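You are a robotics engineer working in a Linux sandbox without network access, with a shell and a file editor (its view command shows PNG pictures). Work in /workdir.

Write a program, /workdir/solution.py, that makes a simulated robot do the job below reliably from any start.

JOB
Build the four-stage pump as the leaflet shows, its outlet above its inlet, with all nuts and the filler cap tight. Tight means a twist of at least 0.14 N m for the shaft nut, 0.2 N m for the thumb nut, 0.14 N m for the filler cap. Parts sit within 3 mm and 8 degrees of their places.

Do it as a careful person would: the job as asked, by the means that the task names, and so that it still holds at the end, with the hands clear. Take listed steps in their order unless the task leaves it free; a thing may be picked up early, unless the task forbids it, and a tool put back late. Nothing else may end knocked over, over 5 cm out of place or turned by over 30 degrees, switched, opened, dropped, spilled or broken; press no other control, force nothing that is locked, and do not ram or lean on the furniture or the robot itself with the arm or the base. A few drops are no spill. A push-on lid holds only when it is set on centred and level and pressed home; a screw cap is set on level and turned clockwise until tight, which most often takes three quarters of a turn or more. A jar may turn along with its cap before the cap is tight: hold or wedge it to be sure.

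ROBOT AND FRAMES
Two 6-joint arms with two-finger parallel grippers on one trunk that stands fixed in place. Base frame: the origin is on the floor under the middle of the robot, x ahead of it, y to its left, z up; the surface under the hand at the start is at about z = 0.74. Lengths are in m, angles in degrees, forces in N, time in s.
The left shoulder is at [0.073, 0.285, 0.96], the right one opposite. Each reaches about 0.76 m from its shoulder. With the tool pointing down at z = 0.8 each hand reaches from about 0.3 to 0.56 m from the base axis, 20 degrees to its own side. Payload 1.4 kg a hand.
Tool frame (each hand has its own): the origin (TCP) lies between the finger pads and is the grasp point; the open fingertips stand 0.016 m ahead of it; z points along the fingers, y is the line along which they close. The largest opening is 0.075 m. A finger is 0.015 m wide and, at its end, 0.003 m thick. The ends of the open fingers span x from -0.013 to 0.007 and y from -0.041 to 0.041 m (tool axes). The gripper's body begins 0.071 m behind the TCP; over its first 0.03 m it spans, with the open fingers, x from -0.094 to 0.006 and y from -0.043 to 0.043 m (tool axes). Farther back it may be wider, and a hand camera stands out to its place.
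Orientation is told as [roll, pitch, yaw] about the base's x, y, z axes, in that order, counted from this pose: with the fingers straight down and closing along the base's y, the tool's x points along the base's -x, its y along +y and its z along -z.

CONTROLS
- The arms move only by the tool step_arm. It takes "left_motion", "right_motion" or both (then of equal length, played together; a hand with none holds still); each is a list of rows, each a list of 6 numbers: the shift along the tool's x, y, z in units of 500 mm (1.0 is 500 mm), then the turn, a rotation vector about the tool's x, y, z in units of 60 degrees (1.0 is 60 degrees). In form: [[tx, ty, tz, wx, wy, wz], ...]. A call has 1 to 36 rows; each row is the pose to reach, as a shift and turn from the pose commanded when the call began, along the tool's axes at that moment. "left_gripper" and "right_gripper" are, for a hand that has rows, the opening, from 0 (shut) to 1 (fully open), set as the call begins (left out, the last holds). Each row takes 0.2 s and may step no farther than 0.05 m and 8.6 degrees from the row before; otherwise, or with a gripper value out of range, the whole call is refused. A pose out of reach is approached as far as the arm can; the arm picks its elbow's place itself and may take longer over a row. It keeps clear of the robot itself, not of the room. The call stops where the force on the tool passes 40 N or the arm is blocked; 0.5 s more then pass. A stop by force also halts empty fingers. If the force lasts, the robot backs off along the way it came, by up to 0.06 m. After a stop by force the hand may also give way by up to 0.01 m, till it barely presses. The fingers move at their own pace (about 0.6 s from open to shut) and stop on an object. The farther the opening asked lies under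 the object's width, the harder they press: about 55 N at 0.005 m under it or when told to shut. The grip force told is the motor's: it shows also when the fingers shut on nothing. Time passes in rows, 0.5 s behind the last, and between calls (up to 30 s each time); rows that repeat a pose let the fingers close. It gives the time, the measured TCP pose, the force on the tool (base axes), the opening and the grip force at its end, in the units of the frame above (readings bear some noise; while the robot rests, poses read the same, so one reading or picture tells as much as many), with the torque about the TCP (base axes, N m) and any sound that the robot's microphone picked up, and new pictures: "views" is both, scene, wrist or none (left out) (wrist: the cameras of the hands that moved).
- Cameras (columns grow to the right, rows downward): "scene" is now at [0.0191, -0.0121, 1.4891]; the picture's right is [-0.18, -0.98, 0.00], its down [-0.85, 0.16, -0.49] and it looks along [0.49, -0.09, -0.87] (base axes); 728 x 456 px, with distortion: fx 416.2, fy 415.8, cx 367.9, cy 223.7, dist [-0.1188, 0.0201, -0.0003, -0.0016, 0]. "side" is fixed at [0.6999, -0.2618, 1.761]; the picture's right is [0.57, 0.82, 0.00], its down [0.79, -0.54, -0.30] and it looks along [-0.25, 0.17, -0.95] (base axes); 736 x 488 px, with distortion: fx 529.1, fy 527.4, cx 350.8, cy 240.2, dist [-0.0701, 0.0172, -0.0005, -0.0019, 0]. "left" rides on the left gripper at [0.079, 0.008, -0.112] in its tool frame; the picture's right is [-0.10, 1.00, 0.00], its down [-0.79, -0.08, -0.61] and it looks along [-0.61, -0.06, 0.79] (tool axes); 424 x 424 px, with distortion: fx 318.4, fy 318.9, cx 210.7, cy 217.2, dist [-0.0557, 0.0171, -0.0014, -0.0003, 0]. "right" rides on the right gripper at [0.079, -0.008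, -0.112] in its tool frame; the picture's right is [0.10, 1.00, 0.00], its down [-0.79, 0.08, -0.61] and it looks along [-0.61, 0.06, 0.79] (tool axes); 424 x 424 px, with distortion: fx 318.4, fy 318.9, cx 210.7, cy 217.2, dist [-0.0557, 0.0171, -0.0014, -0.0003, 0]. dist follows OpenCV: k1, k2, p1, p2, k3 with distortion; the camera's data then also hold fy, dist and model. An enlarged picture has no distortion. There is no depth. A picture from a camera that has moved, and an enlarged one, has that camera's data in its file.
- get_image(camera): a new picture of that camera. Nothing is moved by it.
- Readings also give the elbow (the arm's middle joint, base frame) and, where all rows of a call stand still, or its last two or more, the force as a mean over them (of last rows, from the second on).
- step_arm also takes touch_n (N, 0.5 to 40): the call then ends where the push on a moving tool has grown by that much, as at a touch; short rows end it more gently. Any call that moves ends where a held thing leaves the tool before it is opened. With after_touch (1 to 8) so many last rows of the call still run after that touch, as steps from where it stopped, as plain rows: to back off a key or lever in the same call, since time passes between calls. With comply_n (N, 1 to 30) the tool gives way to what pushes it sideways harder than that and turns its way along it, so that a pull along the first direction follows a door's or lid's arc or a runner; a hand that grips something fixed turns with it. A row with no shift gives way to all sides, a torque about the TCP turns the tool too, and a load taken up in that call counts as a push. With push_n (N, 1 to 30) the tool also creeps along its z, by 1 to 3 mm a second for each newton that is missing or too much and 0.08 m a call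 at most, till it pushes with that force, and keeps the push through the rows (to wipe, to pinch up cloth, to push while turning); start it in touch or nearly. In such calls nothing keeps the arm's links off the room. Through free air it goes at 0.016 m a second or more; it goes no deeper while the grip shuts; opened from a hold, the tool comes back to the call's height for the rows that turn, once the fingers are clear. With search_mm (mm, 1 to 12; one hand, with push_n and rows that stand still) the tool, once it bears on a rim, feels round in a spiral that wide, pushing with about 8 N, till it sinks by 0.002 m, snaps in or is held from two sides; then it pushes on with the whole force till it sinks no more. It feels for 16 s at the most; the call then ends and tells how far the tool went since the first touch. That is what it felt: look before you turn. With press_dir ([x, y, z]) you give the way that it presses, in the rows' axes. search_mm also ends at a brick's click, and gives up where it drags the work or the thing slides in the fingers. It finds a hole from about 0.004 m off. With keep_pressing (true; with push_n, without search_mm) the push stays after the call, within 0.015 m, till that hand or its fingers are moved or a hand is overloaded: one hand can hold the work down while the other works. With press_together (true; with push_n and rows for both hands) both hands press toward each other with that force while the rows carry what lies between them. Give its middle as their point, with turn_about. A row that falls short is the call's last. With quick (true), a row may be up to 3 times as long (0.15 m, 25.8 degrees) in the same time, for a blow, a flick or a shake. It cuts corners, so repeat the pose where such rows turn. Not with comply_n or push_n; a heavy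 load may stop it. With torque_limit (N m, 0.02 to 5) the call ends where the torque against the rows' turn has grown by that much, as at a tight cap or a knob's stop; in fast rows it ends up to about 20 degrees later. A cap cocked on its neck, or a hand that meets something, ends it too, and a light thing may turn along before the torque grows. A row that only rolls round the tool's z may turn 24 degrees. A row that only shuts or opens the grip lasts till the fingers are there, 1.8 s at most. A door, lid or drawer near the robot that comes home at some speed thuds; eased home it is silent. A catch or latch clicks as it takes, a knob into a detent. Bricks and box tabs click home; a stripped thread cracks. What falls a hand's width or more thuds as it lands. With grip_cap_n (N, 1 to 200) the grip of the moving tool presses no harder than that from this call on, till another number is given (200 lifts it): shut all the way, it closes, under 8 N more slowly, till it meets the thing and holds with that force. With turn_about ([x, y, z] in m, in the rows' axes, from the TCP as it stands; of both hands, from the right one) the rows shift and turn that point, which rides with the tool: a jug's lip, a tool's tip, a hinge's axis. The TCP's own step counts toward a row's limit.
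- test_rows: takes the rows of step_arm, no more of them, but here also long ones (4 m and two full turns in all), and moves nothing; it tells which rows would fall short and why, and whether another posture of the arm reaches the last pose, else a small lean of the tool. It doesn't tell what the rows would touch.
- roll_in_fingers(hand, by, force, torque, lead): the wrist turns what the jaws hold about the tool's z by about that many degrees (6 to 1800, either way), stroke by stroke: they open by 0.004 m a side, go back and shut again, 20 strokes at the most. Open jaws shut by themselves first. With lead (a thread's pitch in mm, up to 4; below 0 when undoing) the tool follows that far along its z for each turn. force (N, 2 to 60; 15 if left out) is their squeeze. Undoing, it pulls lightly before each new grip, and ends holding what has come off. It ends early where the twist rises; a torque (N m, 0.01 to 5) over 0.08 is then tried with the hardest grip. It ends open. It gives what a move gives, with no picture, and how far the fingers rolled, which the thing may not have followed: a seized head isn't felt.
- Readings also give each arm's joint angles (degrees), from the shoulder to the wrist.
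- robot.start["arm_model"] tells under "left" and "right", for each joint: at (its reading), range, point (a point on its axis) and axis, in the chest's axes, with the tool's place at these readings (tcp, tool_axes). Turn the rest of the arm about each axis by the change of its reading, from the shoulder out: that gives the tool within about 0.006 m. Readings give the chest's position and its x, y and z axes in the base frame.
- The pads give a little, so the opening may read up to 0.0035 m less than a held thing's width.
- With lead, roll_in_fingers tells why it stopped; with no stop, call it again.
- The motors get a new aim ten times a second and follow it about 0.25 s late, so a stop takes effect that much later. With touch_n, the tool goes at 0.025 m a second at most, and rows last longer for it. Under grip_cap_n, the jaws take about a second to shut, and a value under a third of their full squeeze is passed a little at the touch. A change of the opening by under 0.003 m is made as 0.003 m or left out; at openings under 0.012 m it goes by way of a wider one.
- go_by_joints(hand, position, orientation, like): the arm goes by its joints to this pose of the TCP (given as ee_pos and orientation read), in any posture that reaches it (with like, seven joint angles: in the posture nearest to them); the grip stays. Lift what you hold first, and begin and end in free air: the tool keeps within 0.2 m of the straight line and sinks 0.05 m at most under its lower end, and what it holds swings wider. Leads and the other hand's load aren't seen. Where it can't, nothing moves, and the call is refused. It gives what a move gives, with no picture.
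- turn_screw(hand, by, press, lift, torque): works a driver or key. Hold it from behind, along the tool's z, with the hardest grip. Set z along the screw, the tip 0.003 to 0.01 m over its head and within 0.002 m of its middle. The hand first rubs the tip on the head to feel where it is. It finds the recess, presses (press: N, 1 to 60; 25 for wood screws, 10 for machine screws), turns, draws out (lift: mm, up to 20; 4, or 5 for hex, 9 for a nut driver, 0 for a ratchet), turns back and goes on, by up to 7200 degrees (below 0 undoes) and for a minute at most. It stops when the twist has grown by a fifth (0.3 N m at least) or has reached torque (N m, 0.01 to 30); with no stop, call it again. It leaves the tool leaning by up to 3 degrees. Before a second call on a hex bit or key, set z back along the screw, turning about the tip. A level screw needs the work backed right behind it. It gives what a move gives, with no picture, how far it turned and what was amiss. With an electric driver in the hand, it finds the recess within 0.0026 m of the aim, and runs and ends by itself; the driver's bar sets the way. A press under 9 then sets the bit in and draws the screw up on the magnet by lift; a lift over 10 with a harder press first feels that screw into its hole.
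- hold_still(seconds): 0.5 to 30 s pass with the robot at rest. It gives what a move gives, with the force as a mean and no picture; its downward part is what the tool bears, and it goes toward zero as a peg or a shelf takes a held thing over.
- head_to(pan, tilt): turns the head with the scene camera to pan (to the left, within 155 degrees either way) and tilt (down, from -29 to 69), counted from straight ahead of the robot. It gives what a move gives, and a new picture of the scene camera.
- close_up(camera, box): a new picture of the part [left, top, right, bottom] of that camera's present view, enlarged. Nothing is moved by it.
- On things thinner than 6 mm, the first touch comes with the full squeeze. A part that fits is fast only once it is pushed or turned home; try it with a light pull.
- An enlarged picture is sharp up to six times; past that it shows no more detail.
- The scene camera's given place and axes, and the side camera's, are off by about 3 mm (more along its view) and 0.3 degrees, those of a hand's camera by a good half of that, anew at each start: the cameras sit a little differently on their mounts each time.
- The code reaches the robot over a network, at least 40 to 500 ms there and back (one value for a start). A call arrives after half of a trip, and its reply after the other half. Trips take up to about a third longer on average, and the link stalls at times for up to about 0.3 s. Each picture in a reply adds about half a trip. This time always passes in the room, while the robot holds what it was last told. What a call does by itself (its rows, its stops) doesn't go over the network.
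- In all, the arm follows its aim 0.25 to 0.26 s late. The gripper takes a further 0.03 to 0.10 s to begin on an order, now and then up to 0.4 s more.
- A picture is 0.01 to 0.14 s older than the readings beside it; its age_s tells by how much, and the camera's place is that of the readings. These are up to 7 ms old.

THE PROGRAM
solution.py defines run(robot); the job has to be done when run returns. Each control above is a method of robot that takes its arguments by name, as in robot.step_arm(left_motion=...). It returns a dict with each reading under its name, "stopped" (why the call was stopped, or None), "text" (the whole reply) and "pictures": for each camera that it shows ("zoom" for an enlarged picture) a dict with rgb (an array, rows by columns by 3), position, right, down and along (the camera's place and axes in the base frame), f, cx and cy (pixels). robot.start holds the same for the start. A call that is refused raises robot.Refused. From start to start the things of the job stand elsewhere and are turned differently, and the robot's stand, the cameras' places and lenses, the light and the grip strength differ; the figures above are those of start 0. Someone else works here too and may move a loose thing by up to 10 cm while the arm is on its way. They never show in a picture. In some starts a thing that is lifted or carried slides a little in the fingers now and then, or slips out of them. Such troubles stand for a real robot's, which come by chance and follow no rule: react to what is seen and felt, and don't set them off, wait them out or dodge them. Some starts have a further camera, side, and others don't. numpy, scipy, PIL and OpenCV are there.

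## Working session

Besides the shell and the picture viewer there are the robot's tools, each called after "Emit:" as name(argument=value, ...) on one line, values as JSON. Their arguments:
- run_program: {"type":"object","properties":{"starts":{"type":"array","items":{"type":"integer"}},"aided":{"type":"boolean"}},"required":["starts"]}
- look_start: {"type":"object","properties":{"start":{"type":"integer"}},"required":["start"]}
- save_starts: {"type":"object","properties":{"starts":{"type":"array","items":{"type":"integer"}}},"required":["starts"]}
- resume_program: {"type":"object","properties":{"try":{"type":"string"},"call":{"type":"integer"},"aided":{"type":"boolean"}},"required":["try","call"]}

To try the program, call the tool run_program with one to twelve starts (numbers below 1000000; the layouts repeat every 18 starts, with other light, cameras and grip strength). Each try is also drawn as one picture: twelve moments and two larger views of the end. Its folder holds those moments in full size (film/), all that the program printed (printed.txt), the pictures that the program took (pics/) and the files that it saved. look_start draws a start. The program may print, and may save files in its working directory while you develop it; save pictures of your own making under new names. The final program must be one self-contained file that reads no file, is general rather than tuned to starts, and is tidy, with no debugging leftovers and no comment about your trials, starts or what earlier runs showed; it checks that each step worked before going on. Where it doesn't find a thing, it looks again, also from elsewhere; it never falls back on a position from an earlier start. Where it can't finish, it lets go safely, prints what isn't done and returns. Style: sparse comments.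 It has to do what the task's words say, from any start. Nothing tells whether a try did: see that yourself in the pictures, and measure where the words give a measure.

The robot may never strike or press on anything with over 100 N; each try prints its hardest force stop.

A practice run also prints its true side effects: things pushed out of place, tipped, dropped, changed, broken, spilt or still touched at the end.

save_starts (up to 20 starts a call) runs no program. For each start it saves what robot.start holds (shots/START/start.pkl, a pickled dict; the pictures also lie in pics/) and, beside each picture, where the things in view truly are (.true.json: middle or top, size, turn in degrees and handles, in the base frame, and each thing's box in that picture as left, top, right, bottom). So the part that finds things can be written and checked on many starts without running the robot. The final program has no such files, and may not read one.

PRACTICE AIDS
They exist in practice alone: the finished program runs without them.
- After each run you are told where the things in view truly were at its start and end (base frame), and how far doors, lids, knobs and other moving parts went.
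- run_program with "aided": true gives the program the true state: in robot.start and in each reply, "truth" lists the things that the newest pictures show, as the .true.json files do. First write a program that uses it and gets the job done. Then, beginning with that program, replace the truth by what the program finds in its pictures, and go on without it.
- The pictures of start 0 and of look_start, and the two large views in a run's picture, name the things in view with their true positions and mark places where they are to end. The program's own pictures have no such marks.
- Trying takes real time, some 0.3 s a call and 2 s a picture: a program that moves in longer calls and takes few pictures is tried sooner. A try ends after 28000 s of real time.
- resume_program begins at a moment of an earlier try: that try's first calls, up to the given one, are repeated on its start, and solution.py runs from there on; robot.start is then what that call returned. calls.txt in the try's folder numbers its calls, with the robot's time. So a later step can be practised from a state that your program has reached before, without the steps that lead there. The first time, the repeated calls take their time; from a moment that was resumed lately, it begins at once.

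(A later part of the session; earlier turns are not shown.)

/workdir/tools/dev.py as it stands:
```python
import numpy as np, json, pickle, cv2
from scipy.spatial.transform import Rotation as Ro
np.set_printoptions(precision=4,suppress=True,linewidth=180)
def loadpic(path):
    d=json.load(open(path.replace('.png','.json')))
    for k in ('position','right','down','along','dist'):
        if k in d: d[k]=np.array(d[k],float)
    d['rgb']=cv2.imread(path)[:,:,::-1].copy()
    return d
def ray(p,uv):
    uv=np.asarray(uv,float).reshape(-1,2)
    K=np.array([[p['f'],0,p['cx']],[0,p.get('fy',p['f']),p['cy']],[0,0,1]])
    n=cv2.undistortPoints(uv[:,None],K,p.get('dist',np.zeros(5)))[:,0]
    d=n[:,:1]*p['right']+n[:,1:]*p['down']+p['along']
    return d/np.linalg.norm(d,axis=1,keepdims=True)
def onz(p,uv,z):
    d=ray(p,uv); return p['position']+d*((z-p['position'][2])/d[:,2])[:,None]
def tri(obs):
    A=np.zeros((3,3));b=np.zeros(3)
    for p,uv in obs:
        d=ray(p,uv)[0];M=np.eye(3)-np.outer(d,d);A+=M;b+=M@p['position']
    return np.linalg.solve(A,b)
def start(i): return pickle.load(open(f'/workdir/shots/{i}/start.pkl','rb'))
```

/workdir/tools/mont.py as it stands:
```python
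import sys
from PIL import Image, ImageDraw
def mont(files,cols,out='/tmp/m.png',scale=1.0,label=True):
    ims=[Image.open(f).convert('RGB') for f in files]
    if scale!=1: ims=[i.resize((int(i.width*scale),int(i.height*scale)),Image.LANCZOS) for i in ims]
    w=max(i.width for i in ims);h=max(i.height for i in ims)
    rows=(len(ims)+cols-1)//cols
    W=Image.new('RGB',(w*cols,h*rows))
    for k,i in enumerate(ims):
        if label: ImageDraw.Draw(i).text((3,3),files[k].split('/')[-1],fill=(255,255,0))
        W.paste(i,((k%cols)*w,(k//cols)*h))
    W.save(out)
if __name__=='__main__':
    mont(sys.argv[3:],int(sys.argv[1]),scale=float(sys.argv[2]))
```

View /tmp/m.png

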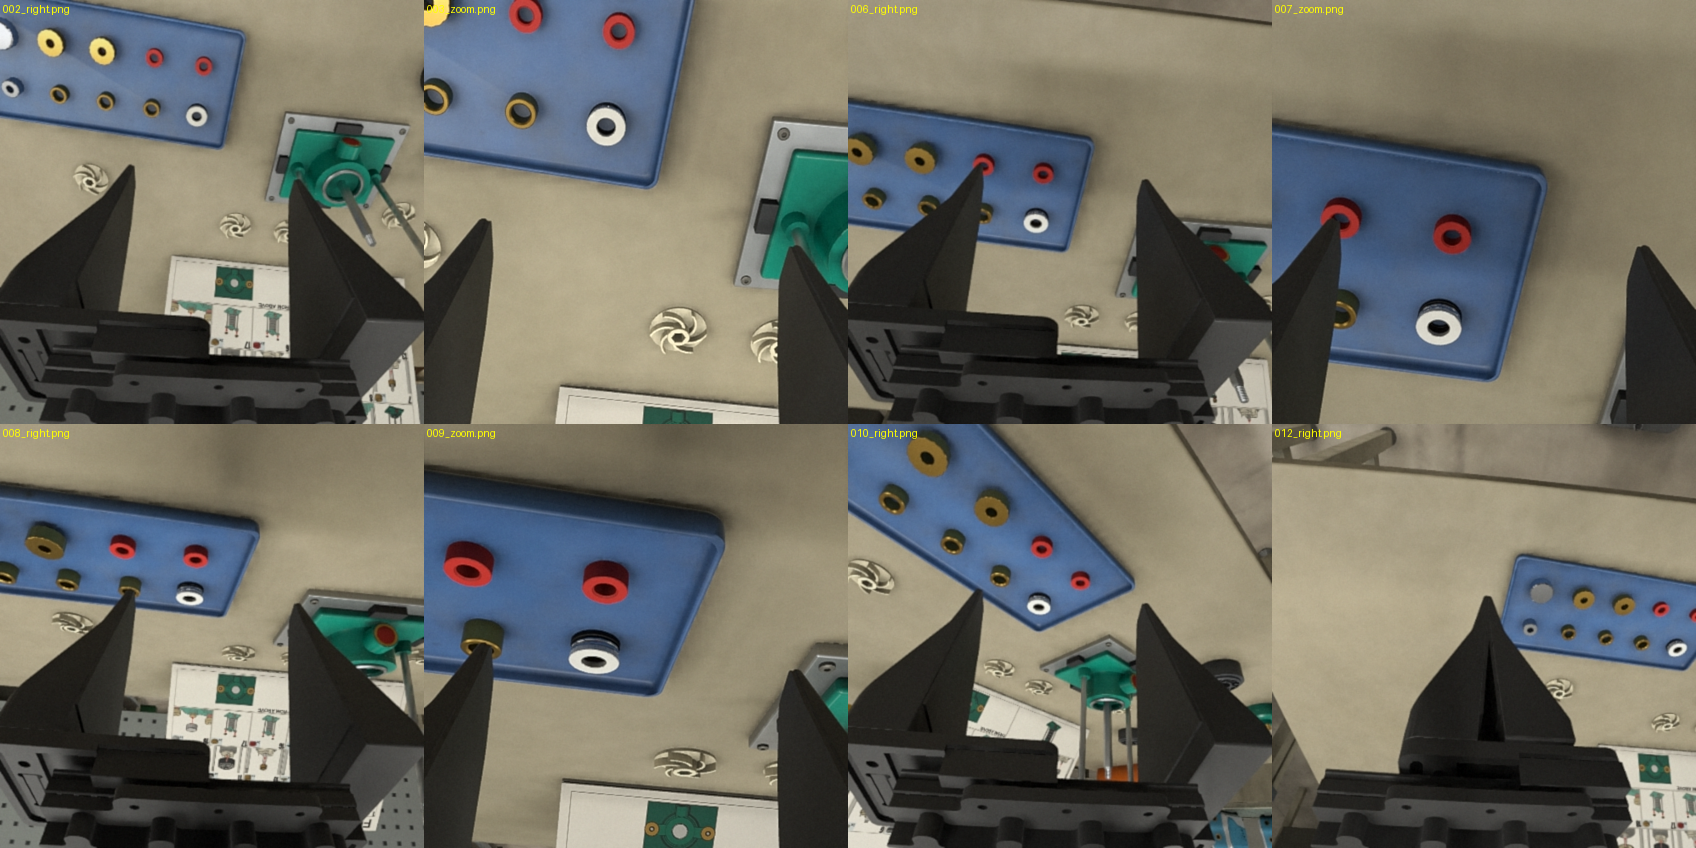

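```bash
cd /workdir; cat > tools/kin.py <<'E'
import numpy as np
from scipy.spatial.transform import Rotation as Ro
UP=np.array([0,0,1.])
def rv(v):
    t=np.linalg.norm(v)
    if t<1e-12: return np.eye(3)
    x,y,z=np.asarray(v)/t
    K=np.array([[0,-z,y],[z,0,-x],[-y,x,0]])
    return np.eye(3)+np.sin(t)*K+(1-np.cos(t))*K@K
def logr(R): return Ro.from_matrix(R).as_rotvec()
def rot(o): return Ro.from_euler('xyz',o,degrees=True).as_matrix()@np.diag([-1.,1,-1])
def lean_rot(az,lean): return rot([0,-lean,az])
J=[0,1,3,4,5,6]
class Chain:
    def __init__(s,start,h):
        m=start['arm_model'][h]
        s.q0=np.radians(m['at'])[J]; s.lim=np.radians(m['range'])[J]
        C=np.array(start['chest axes']).T; c=np.array(start['chest position'])
        s.P=np.array(m['point'])[J]@C.T+c; A=np.array(m['axis'])[J]@C.T; s.A=A/np.linalg.norm(A,axis=1)[:,None]
        s.p=C@m['tcp']+c; u,_,v=np.linalg.svd(C@np.array(m['tool_axes']).T); s.R=u@v
    def fk(s,q,full=False):
        R=np.eye(3);t=np.zeros(3);P=[];A=[]
        for j in range(6):
            P.append(R@s.P[j]+t);A.append(R@s.A[j])
            Q=rv(s.A[j]*(q[j]-s.q0[j])); t=t+R@(s.P[j]-Q@s.P[j]); R=R@Q
        p=R@s.p+t
        if full: return p,R@s.R,np.array(P),np.array(A)
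        return p,R@s.R
    def jac(s,q):
        p,R,P,A=s.fk(q,True)
        return p,R,np.r_[np.cross(A,p-P).T,A.T]
    def ik(s,p,R,q):
        q=np.array(q,float)
        for it in range(60):
            p1,R1,Jm=s.jac(q); e=np.r_[p-p1,0.2*logr(R@R1.T)]
            if np.linalg.norm(e)<1e-6: return q
            Jm[3:]*=0.2
            d=np.linalg.solve(Jm.T@Jm+1e-6*np.eye(6),Jm.T@e); q+=d*min(1,0.4/np.abs(d).max())
        return None
    def margin(s,q): return -1 if q is None else min((q-s.lim[:,0]).min(),(s.lim[:,1]-q).min())
E
cat > /tmp/a.py <<'E'
import sys; sys.path.insert(0,'/workdir/tools')
from dev import *; from kin import *
s=start(6); c=Chain(s,'right')
for q,p in (([42.2, 6.7, 0, 135.8, 14.3, 109.4, 38.1],[0.31,-0.1134,0.8306]),([17.5, -6.0, 0.0, 133.8, 33.2, 82.1, -21.1],[0.3076, -0.2144, 0.8785]),([-25.3, -0.9, 0.0, 106.0, 74.8, 89.3, -25.1],[0.2595, -0.4131, 0.9774]),([27.1, 29.3, 0.0, 62.3, 87.7, 89.5, 27.3],[0.3701, -0.1171, 1.0029])):
    print(c.fk(np.radians(q)[J])[0]-p)
q0=np.radians([0,30,80,40,90,0])
for z in (0.757,0.92,0.96):
  print('z',z)
  for lean in (0,15,25,30,35,40,45,50,55,-20,-30):
    row=[]
    for az in ((0,15,30,45,60,75,90,110) if lean>=0 else (80,90,100,110,120,130)):
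        best=0;q=q0.copy();q[5]=-np.radians(az)
        for r in np.arange(0.36,0.8,0.005):
            q1=c.ik(np.array([0.06+r,-0.3,z]),lean_rot(az,lean),q)
            if q1 is None: break
            q=q1
            if c.margin(q)>0.02: best=r
        row.append('%d:%.3f'%(az,best))
    print(lean,row)
print({start(i)['pictures']['scene']['model'] for i in range(18)})
E
python3 /tmp/a.py
```

```text
[-0.0005 -0.0002 -0.0001]
[0.0002 0.0001 0.0004]
[-0.0002  0.0004  0.0003]
[-0.0001  0.0001  0.0001]
z 0.757
0 ['0:0.490', '15:0.490', '30:0.495', '45:0.500', '60:0.510', '75:0.520', '90:0.530', '110:0.545']
15 ['0:0.550', '15:0.550', '30:0.550', '45:0.545', '60:0.540', '75:0.535', '90:0.530', '110:0.525']
25 ['0:0.595', '15:0.590', '30:0.585', '45:0.575', '60:0.560', '75:0.545', '90:0.530', '110:0.505']
30 ['0:0.615', '15:0.610', '30:0.605', '45:0.590', '60:0.570', '75:0.550', '90:0.525', '110:0.000']
35 ['0:0.635', '15:0.630', '30:0.620', '45:0.605', '60:0.580', '75:0.555', '90:0.525', '110:0.000']
40 ['0:0.655', '15:0.650', '30:0.640', '45:0.615', '60:0.590', '75:0.555', '90:0.520', '110:0.000']
45 ['0:0.670', '15:0.670', '30:0.655', '45:0.630', '60:0.600', '75:0.555', '90:0.515', '110:0.000']
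50 ['0:0.690', '15:0.685', '30:0.670', '45:0.645', '60:0.605', '75:0.560', '90:0.505', '110:0.000']
55 ['0:0.705', '15:0.700', '30:0.680', '45:0.655', '60:0.615', '75:0.560', '90:0.495', '110:0.000']
-20 ['80:0.500', '90:0.520', '100:0.540', '110:0.565', '120:0.585', '130:0.000']
-30 ['80:0.480', '90:0.510', '100:0.540', '110:0.570', '120:0.595', '130:0.390']
z 0.92
0 ['0:0.435', '15:0.435', '30:0.440', '45:0.450', '60:0.455', '75:0.465', '90:0.480', '110:0.495']
15 ['0:0.510', '15:0.510', '30:0.510', '45:0.505', '60:0.500', '75:0.490', '90:0.475', '110:0.455']
25 ['0:0.555', '15:0.555', '30:0.545', '45:0.535', '60:0.520', '75:0.500', '90:0.470', '110:0.415']
30 ['0:0.580', '15:0.575', '30:0.565', '45:0.550', '60:0.535', '75:0.505', '90:0.465', '110:0.000']
35 ['0:0.600', '15:0.600', '30:0.585', '45:0.570', '60:0.545', '75:0.510', '90:0.460', '110:0.000']
40 ['0:0.625', '15:0.620', '30:0.605', '45:0.585', '60:0.555', '75:0.515', '90:0.450', '110:0.000']
45 ['0:0.645', '15:0.640', '30:0.625', '45:0.600', '60:0.565', '75:0.520', '90:0.440', '110:0.000']
50 ['0:0.670', '15:0.660', '30:0.645', '45:0.615', '60:0.575', '75:0.525', '90:0.420', '110:0.000']
55 ['0:0.685', '15:0.680', '30:0.665', '45:0.635', '60:0.590', '75:0.530', '90:0.385', '110:0.000']
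-20 ['80:0.440', '90:0.470', '100:0.500', '110:0.530', '120:0.555', '130:0.000']
-30 ['80:0.420', '90:0.465', '100:0.505', '110:0.545', '120:0.575', '130:0.390']
z 0.96
0 ['0:0.400', '15:0.400', '30:0.405', '45:0.410', '60:0.420', '75:0.430', '90:0.440', '110:0.460']
15 ['0:0.490', '15:0.490', '30:0.485', '45:0.480', '60:0.470', '75:0.460', '90:0.440', '110:0.405']
25 ['0:0.540', '15:0.535', '30:0.530', '45:0.520', '60:0.500', '75:0.470', '90:0.430', '110:0.000']
30 ['0:0.560', '15:0.560', '30:0.550', '45:0.535', '60:0.515', '75:0.480', '90:0.425', '110:0.000']
35 ['0:0.585', '15:0.580', '30:0.570', '45:0.550', '60:0.525', '75:0.485', '90:0.415', '110:0.000']
40 ['0:0.610', '15:0.605', '30:0.590', '45:0.570', '60:0.535', '75:0.490', '90:0.400', '110:0.000']
45 ['0:0.630', '15:0.625', '30:0.610', '45:0.585', '60:0.550', '75:0.495', '90:0.375', '110:0.000']
50 ['0:0.655', '15:0.650', '30:0.630', '45:0.600', '60:0.560', '75:0.500', '90:0.000', '110:0.000']
55 ['0:0.675', '15:0.670', '30:0.650', '45:0.620', '60:0.570', '75:0.505', '90:0.000', '110:0.000']
-20 ['80:0.400', '90:0.435', '100:0.470', '110:0.505', '120:0.535', '130:0.000']
-30 ['80:0.370', '90:0.425', '100:0.480', '110:0.525', '120:0.560', '130:0.390']
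{'radial'}
```

```bash
cd /workdir; cat > tools/base0.py <<'E'
import cv2, pickle, time
class Cam:
    def __init__(s,p):
        s.p=np.array(p['position'],float); u,_,v=np.linalg.svd(np.c_[p['right'],p['down'],p['along']]); s.R=u@v
        s.K=np.array([[p['f'],0,p['cx']],[0,p.get('fy',p['f']),p['cy']],[0,0,1]]); s.dist=np.array(p.get('dist',np.zeros(5)),float); s.rgb=p['rgb']
    def px(s,X):
        Y=(np.reshape(X,(-1,3))-s.p)@s.R
        return cv2.projectPoints(Y,np.zeros(3),np.zeros(3),s.K,s.dist)[0][:,0]
    def onz(s,uv,z):
        n=cv2.undistortPoints(np.reshape(uv,(-1,1,2)).astype(float),s.K,s.dist)[:,0]
        d=np.c_[n,np.ones(len(n))]@s.R.T
        return s.p+d*((z-s.p[2])/d[:,2])[:,None]
LOG=[]
class Arm:
    def __init__(s,robot,h):
        s.robot=robot;s.h=h;s.ch=Chain(robot.start,h);s.read(robot.start);s.cp=s.p.copy();s.cR=s.R.copy()
    def read(s,r):
        h=s.h;s.r=r;s.p=np.array(r[h+'_ee_pos']);s.R=rot(r[h+'_orientation']);s.q=np.radians(r[h+'_joint angles'])[J]
    def sync(s,p,R):
        o=Ro.from_matrix(R@np.diag([-1.,1,-1])).as_euler('xyz',degrees=True)
        r=s.robot.go_by_joints(hand=s.h,position=list(p),orientation=list(o)); s.read(r); s.cp=np.array(p,float);s.cR=R
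        print('sync',p,s.p,r['stopped'])
    def go(s,p,R,g=None,step=0.04,hold=0,**k):
        p=np.array(p,float);d=s.cR.T@(p-s.cp);w=np.degrees(logr(s.cR.T@R))
        n=int(max(np.linalg.norm(d)/step,np.linalg.norm(w)/7))+1
        rows=[list(d*(i+1)/n/0.5)+list(w*(i+1)/n/60) for i in range(n)]
        rows+=rows[-1:]*hold
        a={s.h+'_motion':rows}
        if g is not None: a[s.h+'_gripper']=g
        r=s.robot.step_arm(**a,**k); s.cp=p;s.cR=R;s.read(r)
        LOG.append(dict(h=s.h,cp=p,cR=R,r={k:v for k,v in r.items() if k not in('pictures','truth')}))
        if r['stopped'] or 'reach' in r['text']: print('!!',r['stopped'],r['text'][-400:])
        return r
def find_pump(robot):
    c=Cam(robot.head_to(pan=0,tilt=56)['pictures']['scene'])
    hsv=cv2.cvtColor(c.rgb,cv2.COLOR_RGB2HSV)
    m=((hsv[...,0]>65)&(hsv[...,0]<95)&(hsv[...,1]>90)&(hsv[...,2]>30)).astype(np.uint8)
    m=cv2.morphologyEx(m,cv2.MORPH_CLOSE,np.ones((5,5)))
    n,l,st,ce=cv2.connectedComponentsWithStats(m)
    k=1+np.argmax(st[1:,4]); b=c.onz(ce[k],0.762)[0]
    return c,b
def zoom(robot,cam,name,X,half):
    u=cam.px(X)[0]; H,W=cam.rgb.shape[:2]; hy=half*H/W
    u=np.clip(u,[half,hy],[W-half,H-hy])
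    r=robot.close_up(camera=name,box=[float(v) for v in (u[0]-half,u[1]-hy,u[0]+half,u[1]+hy)])
    return r['pictures']['zoom']
E
cat > /tmp/main.py <<'E'
def run(robot):
    A={h:Arm(robot,h) for h in ('left','right')}
    A['left'].sync([0.22,0.47,0.98],rot([0,0,30])); A['right'].sync([0.22,-0.47,0.98],rot([0,0,-30]))
    c,b=find_pump(robot); print('pump',b)
    zoom(robot,c,'scene',b+[0,0,0.05],95)
    zoom(robot,c,'scene',b,55)
    zoom(robot,c,'scene',b+[0,0,0.14],55)
    sd=Cam(robot.start['pictures']['side'])
    zoom(robot,sd,'side',b+[0,0,0.05],90)
    pickle.dump(dict(b=b,start={k:v for k,v in robot.start.items() if k!='pictures'}),open('log.pkl','wb'))
E
cat tools/kin.py tools/base0.py /tmp/main.py > solution.py
```

```text
(no output)
```

Emit:
run_program(starts=[0,4,7,8,10,11,12,14,15,17,9,5])

```text
start 0: the program ran to its end; ended at 5 s after 7 calls; force stops 0; side effects: none; picture: runs/004_start0/film.png
truly, at the start (base frame, m): shaft seal middle [0.38, -0.219, 0.749], turned -79.0 degrees; impeller middle [0.674, -0.286, 0.746], turned -144.0 degrees; shaft sleeve middle [0.39, -0.271, 0.75], turned -79.0 degrees; diffuser middle [0.345, -0.001, 0.754], turned -63.0 degrees; impeller middle [0.548, -0.261, 0.746], turned 38.0 degrees; shaft sleeve middle [0.401, -0.323, 0.75], turned -79.0 degrees; diffuser middle [0.521, 0.19, 0.754], turned 155.0 degrees; impeller middle [0.608, -0.175, 0.746], turned 96.0 degrees; shaft sleeve middle [0.411, -0.375, 0.75], turned -79.0 degrees; diffuser middle [0.513, 0.092, 0.754], turned -82.0 degrees; impeller middle [0.589, -0.388, 0.746], turned 178.0 degrees; diffuser middle [0.639, 0.125, 0.754], turned 162.0 degrees; outlet head middle [0.349, 0.17, 0.76], turned -122.0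 degrees; rod collar middle [0.326, -0.23, 0.748], turned -79.0 degrees; rod collar middle [0.336, -0.282, 0.748], turned -79.0 degrees; shaft nut middle [0.422, -0.427, 0.751], turned -79.0 degrees
truly, at the end (base frame, m): shaft seal middle [0.38, -0.219, 0.749], turned -79.0 degrees; impeller middle [0.674, -0.286, 0.746], turned -144.0 degrees; shaft sleeve middle [0.39, -0.271, 0.75], turned -79.0 degrees; diffuser middle [0.345, -0.001, 0.754], turned -63.0 degrees; impeller middle [0.548, -0.261, 0.746], turned 38.0 degrees; shaft sleeve middle [0.401, -0.323, 0.75], turned -79.0 degrees; diffuser middle [0.521, 0.19, 0.754], turned 155.0 degrees; impeller middle [0.608, -0.175, 0.746], turned 96.0 degrees; shaft sleeve middle [0.411, -0.375, 0.75], turned -79.0 degrees; diffuser middle [0.513, 0.092, 0.754], turned -82.0 degrees; impeller middle [0.589, -0.388, 0.746], turned 178.0 degrees; diffuser middle [0.639, 0.125, 0.754], turned 162.0 degrees; outlet head middle [0.349, 0.17, 0.76], turned -122.0 degrees; rod collar middle [0.326, -0.23, 0.748], turned -79.0 degrees; rod collar middle [0.336, -0.282, 0.748], turned -79.0 degrees; shaft nut middle [0.422, -0.427, 0.751], turned -79.0 degrees
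sync [0.22, 0.47, 0.98] [0.2206 0.4709 0.9798] None
sync [0.22, -0.47, 0.98] [ 0.2197 -0.47    0.9798] None
pump [ 0.48916737 -0.04955112  0.762     ]

start 4: the program ran to its end; ended at 5 s after 7 calls; force stops 0; side effects: none; picture: runs/004_start4/film.png
truly, at the start (base frame, m): shaft seal middle [0.478, -0.044, 0.749], turned -88.0 degrees; impeller middle [0.335, 0.171, 0.746], turned 124.0 degrees; shaft sleeve middle [0.479, -0.097, 0.75], turned -88.0 degrees; diffuser middle [0.548, 0.411, 0.754], turned 89.0 degrees; impeller middle [0.287, -0.248, 0.746], turned -170.0 degrees; shaft sleeve middle [0.481, -0.15, 0.75], turned -88.0 degrees; diffuser middle [0.318, 0.332, 0.754], turned 67.0 degrees; impeller middle [0.6, 0.188, 0.746], turned 98.0 degrees; shaft sleeve middle [0.482, -0.203, 0.75], turned -88.0 degrees; diffuser middle [0.345, 0.052, 0.754], turned -33.0 degrees; impeller middle [0.617, 0.044, 0.746], turned 179.0 degrees; diffuser middle [0.672, 0.359, 0.754], turned -111.0 degrees; outlet head middle [0.45, 0.286, 0.76], turned -23.0 degrees; rod collar middle [0.423, -0.046, 0.748], turned -88.0 degrees; rod collar middle [0.424, -0.099, 0.748], turned -88.0 degrees; shaft nut middle [0.484, -0.256, 0.751], turned -88.0 degrees
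truly, at the end (base frame, m): shaft seal middle [0.478, -0.044, 0.749], turned -88.0 degrees; impeller middle [0.335, 0.171, 0.746], turned 124.0 degrees; shaft sleeve middle [0.479, -0.097, 0.75], turned -88.0 degrees; diffuser middle [0.548, 0.411, 0.754], turned 89.0 degrees; impeller middle [0.287, -0.248, 0.746], turned -170.0 degrees; shaft sleeve middle [0.481, -0.15, 0.75], turned -88.0 degrees; diffuser middle [0.318, 0.332, 0.754], turned 67.0 degrees; impeller middle [0.6, 0.188, 0.746], turned 98.0 degrees; shaft sleeve middle [0.482, -0.203, 0.75], turned -88.0 degrees; diffuser middle [0.345, 0.052, 0.754], turned -33.0 degrees; impeller middle [0.617, 0.044, 0.746], turned 179.0 degrees; diffuser middle [0.672, 0.359, 0.754], turned -111.0 degrees; outlet head middle [0.45, 0.286, 0.76], turned -23.0 degrees; rod collar middle [0.423, -0.046, 0.748], turned -88.0 degrees; rod collar middle [0.424, -0.099, 0.748], turned -88.0 degrees; shaft nut middle [0.484, -0.256, 0.751], turned -88.0 degrees
sync [0.22, 0.47, 0.98] [0.2204 0.4712 0.9802] None
sync [0.22, -0.47, 0.98] [ 0.2213 -0.472   0.9794] None
pump [0.48592254 0.09561715 0.762     ]

start 7: the program ran to its end; ended at 5 s after 7 calls; force stops 0; side effects: none; picture: runs/004_start7/film.png
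truly, at the start (base frame, m): shaft seal middle [0.285, -0.036, 0.749], turned -88.0 degrees; impeller middle [0.403, -0.049, 0.746], turned -103.0 degrees; shaft sleeve middle [0.287, -0.088, 0.75], turned -88.0 degrees; diffuser middle [0.525, 0.22, 0.754], turned -175.0 degrees; impeller middle [0.454, -0.204, 0.746], turned -126.0 degrees; shaft sleeve middle [0.289, -0.141, 0.75], turned -88.0 degrees; diffuser middle [0.439, 0.388, 0.754], turned -100.0 degrees; impeller middle [0.487, -0.084, 0.746], turned 0.0 degrees; shaft sleeve middle [0.291, -0.194, 0.75], turned -88.0 degrees; diffuser middle [0.272, 0.468, 0.754], turned -4.0 degrees; impeller middle [0.497, 0.054, 0.746], turned -150.0 degrees; diffuser middle [0.528, 0.388, 0.754], turned -6.0 degrees; outlet head middle [0.223, 0.29, 0.76], turned -37.0 degrees; rod collar middle [0.23, -0.037, 0.748], turned -88.0 degrees; rod collar middle [0.232, -0.09, 0.748], turned -88.0 degrees; shaft nut middle [0.293, -0.247, 0.751], turned -88.0 degrees
truly, at the end (base frame, m): shaft seal middle [0.285, -0.036, 0.749], turned -88.0 degrees; impeller middle [0.403, -0.049, 0.746], turned -103.0 degrees; shaft sleeve middle [0.287, -0.088, 0.75], turned -88.0 degrees; diffuser middle [0.525, 0.22, 0.754], turned -175.0 degrees; impeller middle [0.454, -0.204, 0.746], turned -126.0 degrees; shaft sleeve middle [0.289, -0.141, 0.75], turned -88.0 degrees; diffuser middle [0.439, 0.388, 0.754], turned -100.0 degrees; impeller middle [0.487, -0.084, 0.746], turned 0.0 degrees; shaft sleeve middle [0.291, -0.194, 0.75], turned -88.0 degrees; diffuser middle [0.272, 0.468, 0.754], turned -4.0 degrees; impeller middle [0.497, 0.054, 0.746], turned -150.0 degrees; diffuser middle [0.528, 0.388, 0.754],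 turned -6.0 degrees; outlet head middle [0.223, 0.29, 0.76], turned -37.0 degrees; rod collar middle [0.23, -0.037, 0.748], turned -88.0 degrees; rod collar middle [0.232, -0.09, 0.748], turned -88.0 degrees; shaft nut middle [0.293, -0.247, 0.751], turned -88.0 degrees
sync [0.22, 0.47, 0.98] [0.2215 0.4721 0.9797] None
sync [0.22, -0.47, 0.98] [ 0.2209 -0.4723  0.9794] None
pump [0.37981107 0.14444921 0.762     ]

start 8: the program ran to its end; ended at 5 s after 7 calls; force stops 0; side effects: none; picture: runs/004_start8/film.png
truly, at the start (base frame, m): shaft seal middle [0.527, -0.122, 0.749], turned -93.0 degrees; impeller middle [0.685, -0.139, 0.746], turned 148.0 degrees; shaft sleeve middle [0.523, -0.175, 0.75], turned -93.0 degrees; diffuser middle [0.659, 0.218, 0.754], turned -31.0 degrees; impeller middle [0.618, -0.243, 0.746], turned -174.0 degrees; shaft sleeve middle [0.52, -0.228, 0.75], turned -93.0 degrees; diffuser middle [0.429, 0.116, 0.754], turned -5.0 degrees; impeller middle [0.481, -0.027, 0.746], turned 123.0 degrees; shaft sleeve middle [0.517, -0.281, 0.75], turned -93.0 degrees; diffuser middle [0.573, 0.336, 0.754], turned -47.0 degrees; impeller middle [0.737, -0.278, 0.746], turned -41.0 degrees; diffuser middle [0.712, 0.402, 0.754], turned -122.0 degrees; outlet head middle [0.459, 0.295, 0.76], turned -73.0 degrees; rod collar middle [0.472, -0.119, 0.748], turned -93.0 degrees; rod collar middle [0.469, -0.172, 0.748], turned -93.0 degrees; shaft nut middle [0.514, -0.334, 0.751], turned -93.0 degrees
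truly, at the end (base frame, m): shaft seal middle [0.527, -0.122, 0.749], turned -93.0 degrees; impeller middle [0.685, -0.139, 0.746], turned 148.0 degrees; shaft sleeve middle [0.523, -0.175, 0.75], turned -93.0 degrees; diffuser middle [0.659, 0.218, 0.754], turned -31.0 degrees; impeller middle [0.618, -0.243, 0.746], turned -174.0 degrees; shaft sleeve middle [0.52, -0.228, 0.75], turned -93.0 degrees; diffuser middle [0.429, 0.116, 0.754], turned -5.0 degrees; impeller middle [0.481, -0.027, 0.746], turned 123.0 degrees; shaft sleeve middle [0.517, -0.281, 0.75], turned -93.0 degrees; diffuser middle [0.573, 0.336, 0.754], turned -47.0 degrees; impeller middle [0.737, -0.278, 0.746], turned -41.0 degrees; diffuser middle [0.712, 0.402, 0.754], turned -122.0 degrees; outlet head middle [0.459, 0.295, 0.76], turned -73.0 degrees; rod collar middle [0.472, -0.119, 0.748], turned -93.0 degrees; rod collar middle [0.469, -0.172, 0.748], turned -93.0 degrees; shaft nut middle [0.514, -0.334, 0.751], turned -93.0 degrees
sync [0.22, 0.47, 0.98] [0.2214 0.4719 0.98  ] None
sync [0.22, -0.47, 0.98] [ 0.2227 -0.4723  0.9797] None
pump [0.57603718 0.04766492 0.762     ]

start 10: the program ran to its end; ended at 7 s after 7 calls; force stops 0; side effects: none; picture: runs/004_start10/film.png
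truly, at the start (base frame, m): shaft seal middle [0.388, -0.035, 0.749], turned -91.0 degrees; impeller middle [0.326, 0.212, 0.746], turned 96.0 degrees; shaft sleeve middle [0.386, -0.088, 0.75], turned -91.0 degrees; diffuser middle [0.645, 0.094, 0.754], turned 165.0 degrees; impeller middle [0.502, -0.211, 0.746], turned 143.0 degrees; shaft sleeve middle [0.385, -0.141, 0.75], turned -91.0 degrees; diffuser middle [0.542, 0.234, 0.754], turned -14.0 degrees; impeller middle [0.599, -0.077, 0.746], turned -5.0 degrees; shaft sleeve middle [0.384, -0.194, 0.75], turned -91.0 degrees; diffuser middle [0.651, 0.445, 0.754], turned -73.0 degrees; impeller middle [0.622, -0.226, 0.746], turned -65.0 degrees; diffuser middle [0.535, 0.411, 0.754], turned 122.0 degrees; outlet head middle [0.355, 0.324, 0.76], turned -67.0 degrees; rod collar middle [0.333, -0.034, 0.748], turned -91.0 degrees; rod collar middle [0.331, -0.087, 0.748], turned -91.0 degrees; shaft nut middle [0.382, -0.247, 0.751], turned -91.0 degrees
truly, at the end (base frame, m): shaft seal middle [0.388, -0.035, 0.749], turned -91.0 degrees; impeller middle [0.326, 0.212, 0.746], turned 96.0 degrees; shaft sleeve middle [0.386, -0.088, 0.75], turned -91.0 degrees; diffuser middle [0.645, 0.094, 0.754], turned 165.0 degrees; impeller middle [0.502, -0.211, 0.746], turned 143.0 degrees; shaft sleeve middle [0.385, -0.141, 0.75], turned -91.0 degrees; diffuser middle [0.542, 0.234, 0.754], turned -14.0 degrees; impeller middle [0.599, -0.077, 0.746], turned -5.0 degrees; shaft sleeve middle [0.384, -0.194, 0.75], turned -91.0 degrees; diffuser middle [0.651, 0.445, 0.754], turned -73.0 degrees; impeller middle [0.622, -0.226, 0.746], turned -65.0 degrees; diffuser middle [0.535, 0.411, 0.754], turned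 122.0 degrees; outlet head middle [0.355, 0.324, 0.76], turned -67.0 degrees; rod collar middle [0.333, -0.034, 0.748], turned -91.0 degrees; rod collar middle [0.331, -0.087, 0.748], turned -91.0 degrees; shaft nut middle [0.382, -0.247, 0.751], turned -91.0 degrees
sync [0.22, 0.47, 0.98] [0.2203 0.4703 0.9793] None
sync [0.22, -0.47, 0.98] [ 0.2222 -0.4718  0.9797] None
pump [0.48791903 0.10212363 0.762     ]

start 11: the program ran to its end; ended at 6 s after 7 calls; force stops 0; side effects: none; picture: runs/004_start11/film.png
truly, at the start (base frame, m): shaft seal middle [0.372, -0.155, 0.749], turned -82.0 degrees; impeller middle [0.499, -0.178, 0.746], turned 47.0 degrees; shaft sleeve middle [0.379, -0.208, 0.75], turned -82.0 degrees; diffuser middle [0.467, 0.156, 0.754], turned -7.0 degrees; impeller middle [0.505, -0.286, 0.746], turned 95.0 degrees; shaft sleeve middle [0.387, -0.26, 0.75], turned -82.0 degrees; diffuser middle [0.361, 0.298, 0.754], turned 60.0 degrees; impeller middle [0.572, 0.135, 0.746], turned 63.0 degrees; shaft sleeve middle [0.394, -0.313, 0.75], turned -82.0 degrees; diffuser middle [0.518, 0.244, 0.754], turned -83.0 degrees; impeller middle [0.578, -0.173, 0.746], turned 99.0 degrees; diffuser middle [0.529, 0.356, 0.754], turned 144.0 degrees; outlet head middle [0.338, 0.07, 0.76], turned -134.0 degrees; rod collar middle [0.318, -0.162, 0.748], turned -82.0 degrees; rod collar middle [0.325, -0.215, 0.748], turned -82.0 degrees; shaft nut middle [0.401, -0.365, 0.751], turned -82.0 degrees
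truly, at the end (base frame, m): shaft seal middle [0.372, -0.155, 0.749], turned -82.0 degrees; impeller middle [0.499, -0.178, 0.746], turned 47.0 degrees; shaft sleeve middle [0.379, -0.208, 0.75], turned -82.0 degrees; diffuser middle [0.467, 0.156, 0.754], turned -7.0 degrees; impeller middle [0.505, -0.286, 0.746], turned 95.0 degrees; shaft sleeve middle [0.387, -0.26, 0.75], turned -82.0 degrees; diffuser middle [0.361, 0.298, 0.754], turned 60.0 degrees; impeller middle [0.572, 0.135, 0.746], turned 63.0 degrees; shaft sleeve middle [0.394, -0.313, 0.75], turned -82.0 degrees; diffuser middle [0.518, 0.244, 0.754], turned -83.0 degrees; impeller middle [0.578, -0.173, 0.746], turned 99.0 degrees; diffuser middle [0.529, 0.356, 0.754], turned 144.0 degrees; outlet head middle [0.338, 0.07, 0.76], turned -134.0 degrees; rod collar middle [0.318, -0.162, 0.748], turned -82.0 degrees; rod collar middle [0.325, -0.215, 0.748], turned -82.0 degrees; shaft nut middle [0.401, -0.365, 0.751], turned -82.0 degrees
sync [0.22, 0.47, 0.98] [0.2212 0.4719 0.9797] None
sync [0.22, -0.47, 0.98] [ 0.2214 -0.4718  0.9791] None
pump [ 4.82881010e-01 -4.01069566e-04  7.62000000e-01]

start 12: the program ran to its end; ended at 5 s after 7 calls; force stops 0; side effects: none; picture: runs/004_start12/film.png
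truly, at the start (base frame, m): shaft seal middle [0.38, -0.075, 0.749], turned -85.0 degrees; impeller middle [0.537, -0.095, 0.746], turned -54.0 degrees; shaft sleeve middle [0.385, -0.128, 0.75], turned -85.0 degrees; diffuser middle [0.616, 0.085, 0.754], turned -124.0 degrees; impeller middle [0.543, -0.252, 0.746], turned 106.0 degrees; shaft sleeve middle [0.389, -0.181, 0.75], turned -85.0 degrees; diffuser middle [0.473, 0.464, 0.754], turned -170.0 degrees; impeller middle [0.694, -0.248, 0.746], turned -121.0 degrees; shaft sleeve middle [0.393, -0.234, 0.75], turned -85.0 degrees; diffuser middle [0.645, 0.362, 0.754], turned -178.0 degrees; impeller middle [0.328, 0.058, 0.746], turned -8.0 degrees; diffuser middle [0.299, 0.363, 0.754], turned -79.0 degrees; outlet head middle [0.416, 0.279, 0.76], turned 167.0 degrees; rod collar middle [0.325, -0.08, 0.748], turned -85.0 degrees; rod collar middle [0.33, -0.133, 0.748], turned -85.0 degrees; shaft nut middle [0.397, -0.287, 0.751], turned -85.0 degrees
truly, at the end (base frame, m): shaft seal middle [0.38, -0.075, 0.749], turned -85.0 degrees; impeller middle [0.537, -0.095, 0.746], turned -54.0 degrees; shaft sleeve middle [0.385, -0.128, 0.75], turned -85.0 degrees; diffuser middle [0.616, 0.085, 0.754], turned -124.0 degrees; impeller middle [0.543, -0.252, 0.746], turned 106.0 degrees; shaft sleeve middle [0.389, -0.181, 0.75], turned -85.0 degrees; diffuser middle [0.473, 0.464, 0.754], turned -170.0 degrees; impeller middle [0.694, -0.248, 0.746], turned -121.0 degrees; shaft sleeve middle [0.393, -0.234, 0.75], turned -85.0 degrees; diffuser middle [0.645, 0.362, 0.754], turned -178.0 degrees; impeller middle [0.328, 0.058, 0.746], turned -8.0 degrees; diffuser middle [0.299, 0.363, 0.754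], turned -79.0 degrees; outlet head middle [0.416, 0.279, 0.76], turned 167.0 degrees; rod collar middle [0.325, -0.08, 0.748], turned -85.0 degrees; rod collar middle [0.33, -0.133, 0.748], turned -85.0 degrees; shaft nut middle [0.397, -0.287, 0.751], turned -85.0 degrees
sync [0.22, 0.47, 0.98] [0.2228 0.4725 0.9792] None
sync [0.22, -0.47, 0.98] [ 0.221  -0.472   0.9794] None
pump [0.48952176 0.09923755 0.762     ]

start 14: the program ran to its end; ended at 5 s after 7 calls; force stops 0; side effects: none; picture: runs/004_start14/film.png
truly, at the start (base frame, m): shaft seal middle [0.437, -0.165, 0.749], turned -84.0 degrees; impeller middle [0.404, -0.063, 0.746], turned 7.0 degrees; shaft sleeve middle [0.442, -0.218, 0.75], turned -84.0 degrees; diffuser middle [0.409, 0.282, 0.754], turned -31.0 degrees; impeller middle [0.743, -0.341, 0.746], turned 42.0 degrees; shaft sleeve middle [0.447, -0.27, 0.75], turned -84.0 degrees; diffuser middle [0.6, 0.28, 0.754], turned 115.0 degrees; impeller middle [0.566, -0.273, 0.746], turned 52.0 degrees; shaft sleeve middle [0.453, -0.323, 0.75], turned -84.0 degrees; diffuser middle [0.537, 0.175, 0.754], turned 7.0 degrees; impeller middle [0.723, -0.232, 0.746], turned -19.0 degrees; diffuser middle [0.731, 0.32, 0.754], turned 1.0 degrees; outlet head middle [0.376, 0.136, 0.76], turned -45.0 degrees; rod collar middle [0.382, -0.171, 0.748], turned -84.0 degrees; rod collar middle [0.387, -0.223, 0.748], turned -84.0 degrees; shaft nut middle [0.458, -0.376, 0.751], turned -84.0 degrees
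truly, at the end (base frame, m): shaft seal middle [0.437, -0.165, 0.749], turned -84.0 degrees; impeller middle [0.404, -0.063, 0.746], turned 7.0 degrees; shaft sleeve middle [0.442, -0.218, 0.75], turned -84.0 degrees; diffuser middle [0.409, 0.282, 0.754], turned -31.0 degrees; impeller middle [0.743, -0.341, 0.746], turned 42.0 degrees; shaft sleeve middle [0.447, -0.27, 0.75], turned -84.0 degrees; diffuser middle [0.6, 0.28, 0.754], turned 115.0 degrees; impeller middle [0.566, -0.273, 0.746], turned 52.0 degrees; shaft sleeve middle [0.453, -0.323, 0.75], turned -84.0 degrees; diffuser middle [0.537, 0.175, 0.754], turned 7.0 degrees; impeller middle [0.723, -0.232, 0.746], turned -19.0 degrees; diffuser middle [0.731, 0.32, 0.754], turned 1.0 degrees; outlet head middle [0.376, 0.136, 0.76], turned -45.0 degrees; rod collar middle [0.382, -0.171, 0.748], turned -84.0 degrees; rod collar middle [0.387, -0.223, 0.748], turned -84.0 degrees; shaft nut middle [0.458, -0.376, 0.751], turned -84.0 degrees
sync [0.22, 0.47, 0.98] [0.2213 0.4726 0.9794] None
sync [0.22, -0.47, 0.98] [ 0.2212 -0.4716  0.9796] None
pump [ 0.53308799 -0.00201695  0.762     ]

start 15: the program ran to its end; ended at 6 s after 7 calls; force stops 0; side effects: none; picture: runs/004_start15/film.png
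truly, at the start (base frame, m): shaft seal middle [0.397, -0.11, 0.749], turned -98.0 degrees; impeller middle [0.619, -0.091, 0.746], turned -81.0 degrees; shaft sleeve middle [0.39, -0.163, 0.75], turned -98.0 degrees; diffuser middle [0.638, 0.387, 0.754], turned -55.0 degrees; impeller middle [0.536, 0.203, 0.746], turned -88.0 degrees; shaft sleeve middle [0.382, -0.215, 0.75], turned -98.0 degrees; diffuser middle [0.347, 0.113, 0.754], turned -4.0 degrees; impeller middle [0.583, -0.298, 0.746], turned -113.0 degrees; shaft sleeve middle [0.375, -0.268, 0.75], turned -98.0 degrees; diffuser middle [0.572, 0.283, 0.754], turned 153.0 degrees; impeller middle [0.607, -0.21, 0.746], turned -12.0 degrees; diffuser middle [0.608, 0.006, 0.754], turned -16.0 degrees; outlet head middle [0.394, 0.245, 0.76], turned 144.0 degrees; rod collar middle [0.342, -0.103, 0.748], turned -98.0 degrees; rod collar middle [0.335, -0.155, 0.748], turned -98.0 degrees; shaft nut middle [0.368, -0.32, 0.751], turned -98.0 degrees
truly, at the end (base frame, m): shaft seal middle [0.397, -0.11, 0.749], turned -98.0 degrees; impeller middle [0.619, -0.091, 0.746], turned -81.0 degrees; shaft sleeve middle [0.39, -0.163, 0.75], turned -98.0 degrees; diffuser middle [0.638, 0.387, 0.754], turned -55.0 degrees; impeller middle [0.536, 0.203, 0.746], turned -88.0 degrees; shaft sleeve middle [0.382, -0.215, 0.75], turned -98.0 degrees; diffuser middle [0.347, 0.113, 0.754], turned -4.0 degrees; impeller middle [0.583, -0.298, 0.746], turned -113.0 degrees; shaft sleeve middle [0.375, -0.268, 0.75], turned -98.0 degrees; diffuser middle [0.572, 0.283, 0.754], turned 153.0 degrees; impeller middle [0.607, -0.21, 0.746], turned -12.0 degrees; diffuser middle [0.608, 0.006, 0.754], turned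 -16.0 degrees; outlet head middle [0.394, 0.245, 0.76], turned 144.0 degrees; rod collar middle [0.342, -0.103, 0.748], turned -98.0 degrees; rod collar middle [0.335, -0.155, 0.748], turned -98.0 degrees; shaft nut middle [0.368, -0.32, 0.751], turned -98.0 degrees
sync [0.22, 0.47, 0.98] [0.2203 0.4718 0.98  ] None
sync [0.22, -0.47, 0.98] [ 0.2215 -0.473   0.9792] None
pump [0.48150715 0.05132076 0.762     ]

start 17: the program ran to its end; ended at 5 s after 7 calls; force stops 0; side effects: none; picture: runs/004_start17/film.png
truly, at the start (base frame, m): shaft seal middle [0.493, -0.044, 0.749], turned -97.0 degrees; impeller middle [0.686, 0.242, 0.746], turned 64.0 degrees; shaft sleeve middle [0.487, -0.096, 0.75], turned -97.0 degrees; diffuser middle [0.568, 0.287, 0.754], turned -155.0 degrees; impeller middle [0.623, -0.256, 0.746], turned -103.0 degrees; shaft sleeve middle [0.481, -0.149, 0.75], turned -97.0 degrees; diffuser middle [0.457, 0.368, 0.754], turned 43.0 degrees; impeller middle [0.611, -0.135, 0.746], turned 1.0 degrees; shaft sleeve middle [0.475, -0.202, 0.75], turned -97.0 degrees; diffuser middle [0.585, 0.414, 0.754], turned -35.0 degrees; impeller middle [0.757, -0.169, 0.746], turned 155.0 degrees; diffuser middle [0.653, -0.042, 0.754], turned -178.0 degrees; outlet head middle [0.416, 0.101, 0.76], turned -31.0 degrees; rod collar middle [0.439, -0.037, 0.748], turned -97.0 degrees; rod collar middle [0.433, -0.09, 0.748], turned -97.0 degrees; shaft nut middle [0.468, -0.254, 0.751], turned -97.0 degrees
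truly, at the end (base frame, m): shaft seal middle [0.493, -0.044, 0.749], turned -97.0 degrees; impeller middle [0.686, 0.242, 0.746], turned 64.0 degrees; shaft sleeve middle [0.487, -0.096, 0.75], turned -97.0 degrees; diffuser middle [0.568, 0.287, 0.754], turned -155.0 degrees; impeller middle [0.623, -0.256, 0.746], turned -103.0 degrees; shaft sleeve middle [0.481, -0.149, 0.75], turned -97.0 degrees; diffuser middle [0.457, 0.368, 0.754], turned 43.0 degrees; impeller middle [0.611, -0.135, 0.746], turned 1.0 degrees; shaft sleeve middle [0.475, -0.202, 0.75], turned -97.0 degrees; diffuser middle [0.585, 0.414, 0.754], turned -35.0 degrees; impeller middle [0.757, -0.169, 0.746], turned 155.0 degrees; diffuser middle [0.653, -0.042, 0.754], turned -178.0 degrees; outlet head middle [0.416, 0.101, 0.76], turned -31.0 degrees; rod collar middle [0.439, -0.037, 0.748], turned -97.0 degrees; rod collar middle [0.433, -0.09, 0.748], turned -97.0 degrees; shaft nut middle [0.468, -0.254, 0.751], turned -97.0 degrees
sync [0.22, 0.47, 0.98] [0.2212 0.4724 0.9799] None
sync [0.22, -0.47, 0.98] [ 0.2205 -0.4711  0.9798] None
pump [0.58780131 0.10251839 0.762     ]

start 9: the program ran to its end; ended at 5 s after 7 calls; force stops 0; side effects: none; picture: runs/004_start9/film.png
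truly, at the start (base frame, m): shaft seal middle [0.481, -0.108, 0.749], turned -82.0 degrees; impeller middle [0.629, -0.137, 0.746], turned -109.0 degrees; shaft sleeve middle [0.489, -0.16, 0.75], turned -82.0 degrees; diffuser middle [0.494, 0.224, 0.754], turned -47.0 degrees; impeller middle [0.425, 0.001, 0.746], turned 96.0 degrees; shaft sleeve middle [0.496, -0.212, 0.75], turned -82.0 degrees; diffuser middle [0.656, 0.222, 0.754], turned -166.0 degrees; impeller middle [0.656, 0.049, 0.746], turned 123.0 degrees; shaft sleeve middle [0.504, -0.265, 0.75], turned -82.0 degrees; diffuser middle [0.387, 0.09, 0.754], turned 119.0 degrees; impeller middle [0.663, -0.252, 0.746], turned -63.0 degrees; diffuser middle [0.761, 0.316, 0.754], turned 72.0 degrees; outlet head middle [0.491, 0.356, 0.76], turned 63.0 degrees; rod collar middle [0.427, -0.115, 0.748], turned -82.0 degrees; rod collar middle [0.434, -0.168, 0.748], turned -82.0 degrees; shaft nut middle [0.512, -0.317, 0.751], turned -82.0 degrees
truly, at the end (base frame, m): shaft seal middle [0.481, -0.108, 0.749], turned -82.0 degrees; impeller middle [0.629, -0.137, 0.746], turned -109.0 degrees; shaft sleeve middle [0.489, -0.16, 0.75], turned -82.0 degrees; diffuser middle [0.494, 0.224, 0.754], turned -47.0 degrees; impeller middle [0.425, 0.001, 0.746], turned 96.0 degrees; shaft sleeve middle [0.496, -0.212, 0.75], turned -82.0 degrees; diffuser middle [0.656, 0.222, 0.754], turned -166.0 degrees; impeller middle [0.656, 0.049, 0.746], turned 123.0 degrees; shaft sleeve middle [0.504, -0.265, 0.75], turned -82.0 degrees; diffuser middle [0.387, 0.09, 0.754], turned 119.0 degrees; impeller middle [0.663, -0.252, 0.746], turned -63.0 degrees; diffuser middle [0.761, 0.316, 0.754], turned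 72.0 degrees; outlet head middle [0.491, 0.356, 0.76], turned 63.0 degrees; rod collar middle [0.427, -0.115, 0.748], turned -82.0 degrees; rod collar middle [0.434, -0.168, 0.748], turned -82.0 degrees; shaft nut middle [0.512, -0.317, 0.751], turned -82.0 degrees
sync [0.22, 0.47, 0.98] [0.2205 0.4712 0.9808] None
sync [0.22, -0.47, 0.98] [ 0.2205 -0.4712  0.9809] None
pump [0.53575863 0.05586432 0.762     ]

start 5: the program ran to its end; ended at 7 s after 7 calls; force stops 0; side effects: none; picture: runs/004_start5/film.png
truly, at the start (base frame, m): shaft seal middle [0.381, -0.015, 0.749], turned -85.0 degrees; impeller middle [0.641, 0.141, 0.746], turned 40.0 degrees; shaft sleeve middle [0.386, -0.067, 0.75], turned -85.0 degrees; diffuser middle [0.618, 0.544, 0.754], turned -167.0 degrees; impeller middle [0.564, 0.032, 0.746], turned 5.0 degrees; shaft sleeve middle [0.391, -0.12, 0.75], turned -85.0 degrees; diffuser middle [0.645, 0.43, 0.754], turned 76.0 degrees; impeller middle [0.637, 0.034, 0.746], turned 78.0 degrees; shaft sleeve middle [0.396, -0.173, 0.75], turned -85.0 degrees; diffuser middle [0.446, 0.311, 0.754], turned 5.0 degrees; impeller middle [0.611, -0.045, 0.746], turned 115.0 degrees; diffuser middle [0.394, 0.425, 0.754], turned -60.0 degrees; outlet head middle [0.331, 0.226, 0.76], turned 64.0 degrees; rod collar middle [0.326, -0.02, 0.748], turned -85.0 degrees; rod collar middle [0.331, -0.073, 0.748], turned -85.0 degrees; shaft nut middle [0.401, -0.226, 0.751], turned -85.0 degrees
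truly, at the end (base frame, m): shaft seal middle [0.381, -0.015, 0.749], turned -85.0 degrees; impeller middle [0.641, 0.141, 0.746], turned 40.0 degrees; shaft sleeve middle [0.386, -0.067, 0.75], turned -85.0 degrees; diffuser middle [0.618, 0.544, 0.754], turned -167.0 degrees; impeller middle [0.564, 0.032, 0.746], turned 5.0 degrees; shaft sleeve middle [0.391, -0.12, 0.75], turned -85.0 degrees; diffuser middle [0.645, 0.43, 0.754], turned 76.0 degrees; impeller middle [0.637, 0.034, 0.746], turned 78.0 degrees; shaft sleeve middle [0.396, -0.173, 0.75], turned -85.0 degrees; diffuser middle [0.446, 0.311, 0.754], turned 5.0 degrees; impeller middle [0.611, -0.045, 0.746], turned 115.0 degrees; diffuser middle [0.394, 0.425, 0.754], turned -60.0 degrees; outlet head middle [0.331, 0.226, 0.76], turned 64.0 degrees; rod collar middle [0.326, -0.02, 0.748], turned -85.0 degrees; rod collar middle [0.331, -0.073, 0.748], turned -85.0 degrees; shaft nut middle [0.401, -0.226, 0.751], turned -85.0 degrees
sync [0.22, 0.47, 0.98] [0.2213 0.473  0.9798] None
sync [0.22, -0.47, 0.98] [ 0.2218 -0.4729  0.9792] None
pump [0.48830421 0.14567484 0.762     ]
```

```bash
cd /workdir; python3 tools/mont.py 2 1 runs/004_start7/pics/00[3-5]_zoom.png runs/004_start0/pics/00[3]_zoom.png runs/004_start17/pics/00[25]_zoom.png; ls runs/004_start7/pics
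```

```text
000_left.json
000_left.png
000_right.json
000_right.png
000_scene.json
000_scene.png
000_side.json
000_side.png
003_scene.json
003_scene.png
004_zoom.json
004_zoom.png
005_zoom.json
005_zoom.png
006_zoom.json
006_zoom.png
007_zoom.json
007_zoom.pngTraceback (most recent call last):
  File "/workdir/tools/mont.py", line 14, in <module>
    mont(sys.argv[3:],int(sys.argv[1]),scale=float(sys.argv[2]))
    ~~~~^^^^^^^^^^^^^^^^^^^^^^^^^^^^^^^^^^^^^^^^^^^^^^^^^^^^^^^^
  File "/workdir/tools/mont.py", line 4, in mont
    ims=[Image.open(f).convert('RGB') for f in files]
         ~~~~~~~~~~^^^
    fp = builtins.open(filename, "rb")
FileNotFoundError: [Errno 2] No such file or directory: 'runs/004_start0/pics/00[3]_zoom.png'
```

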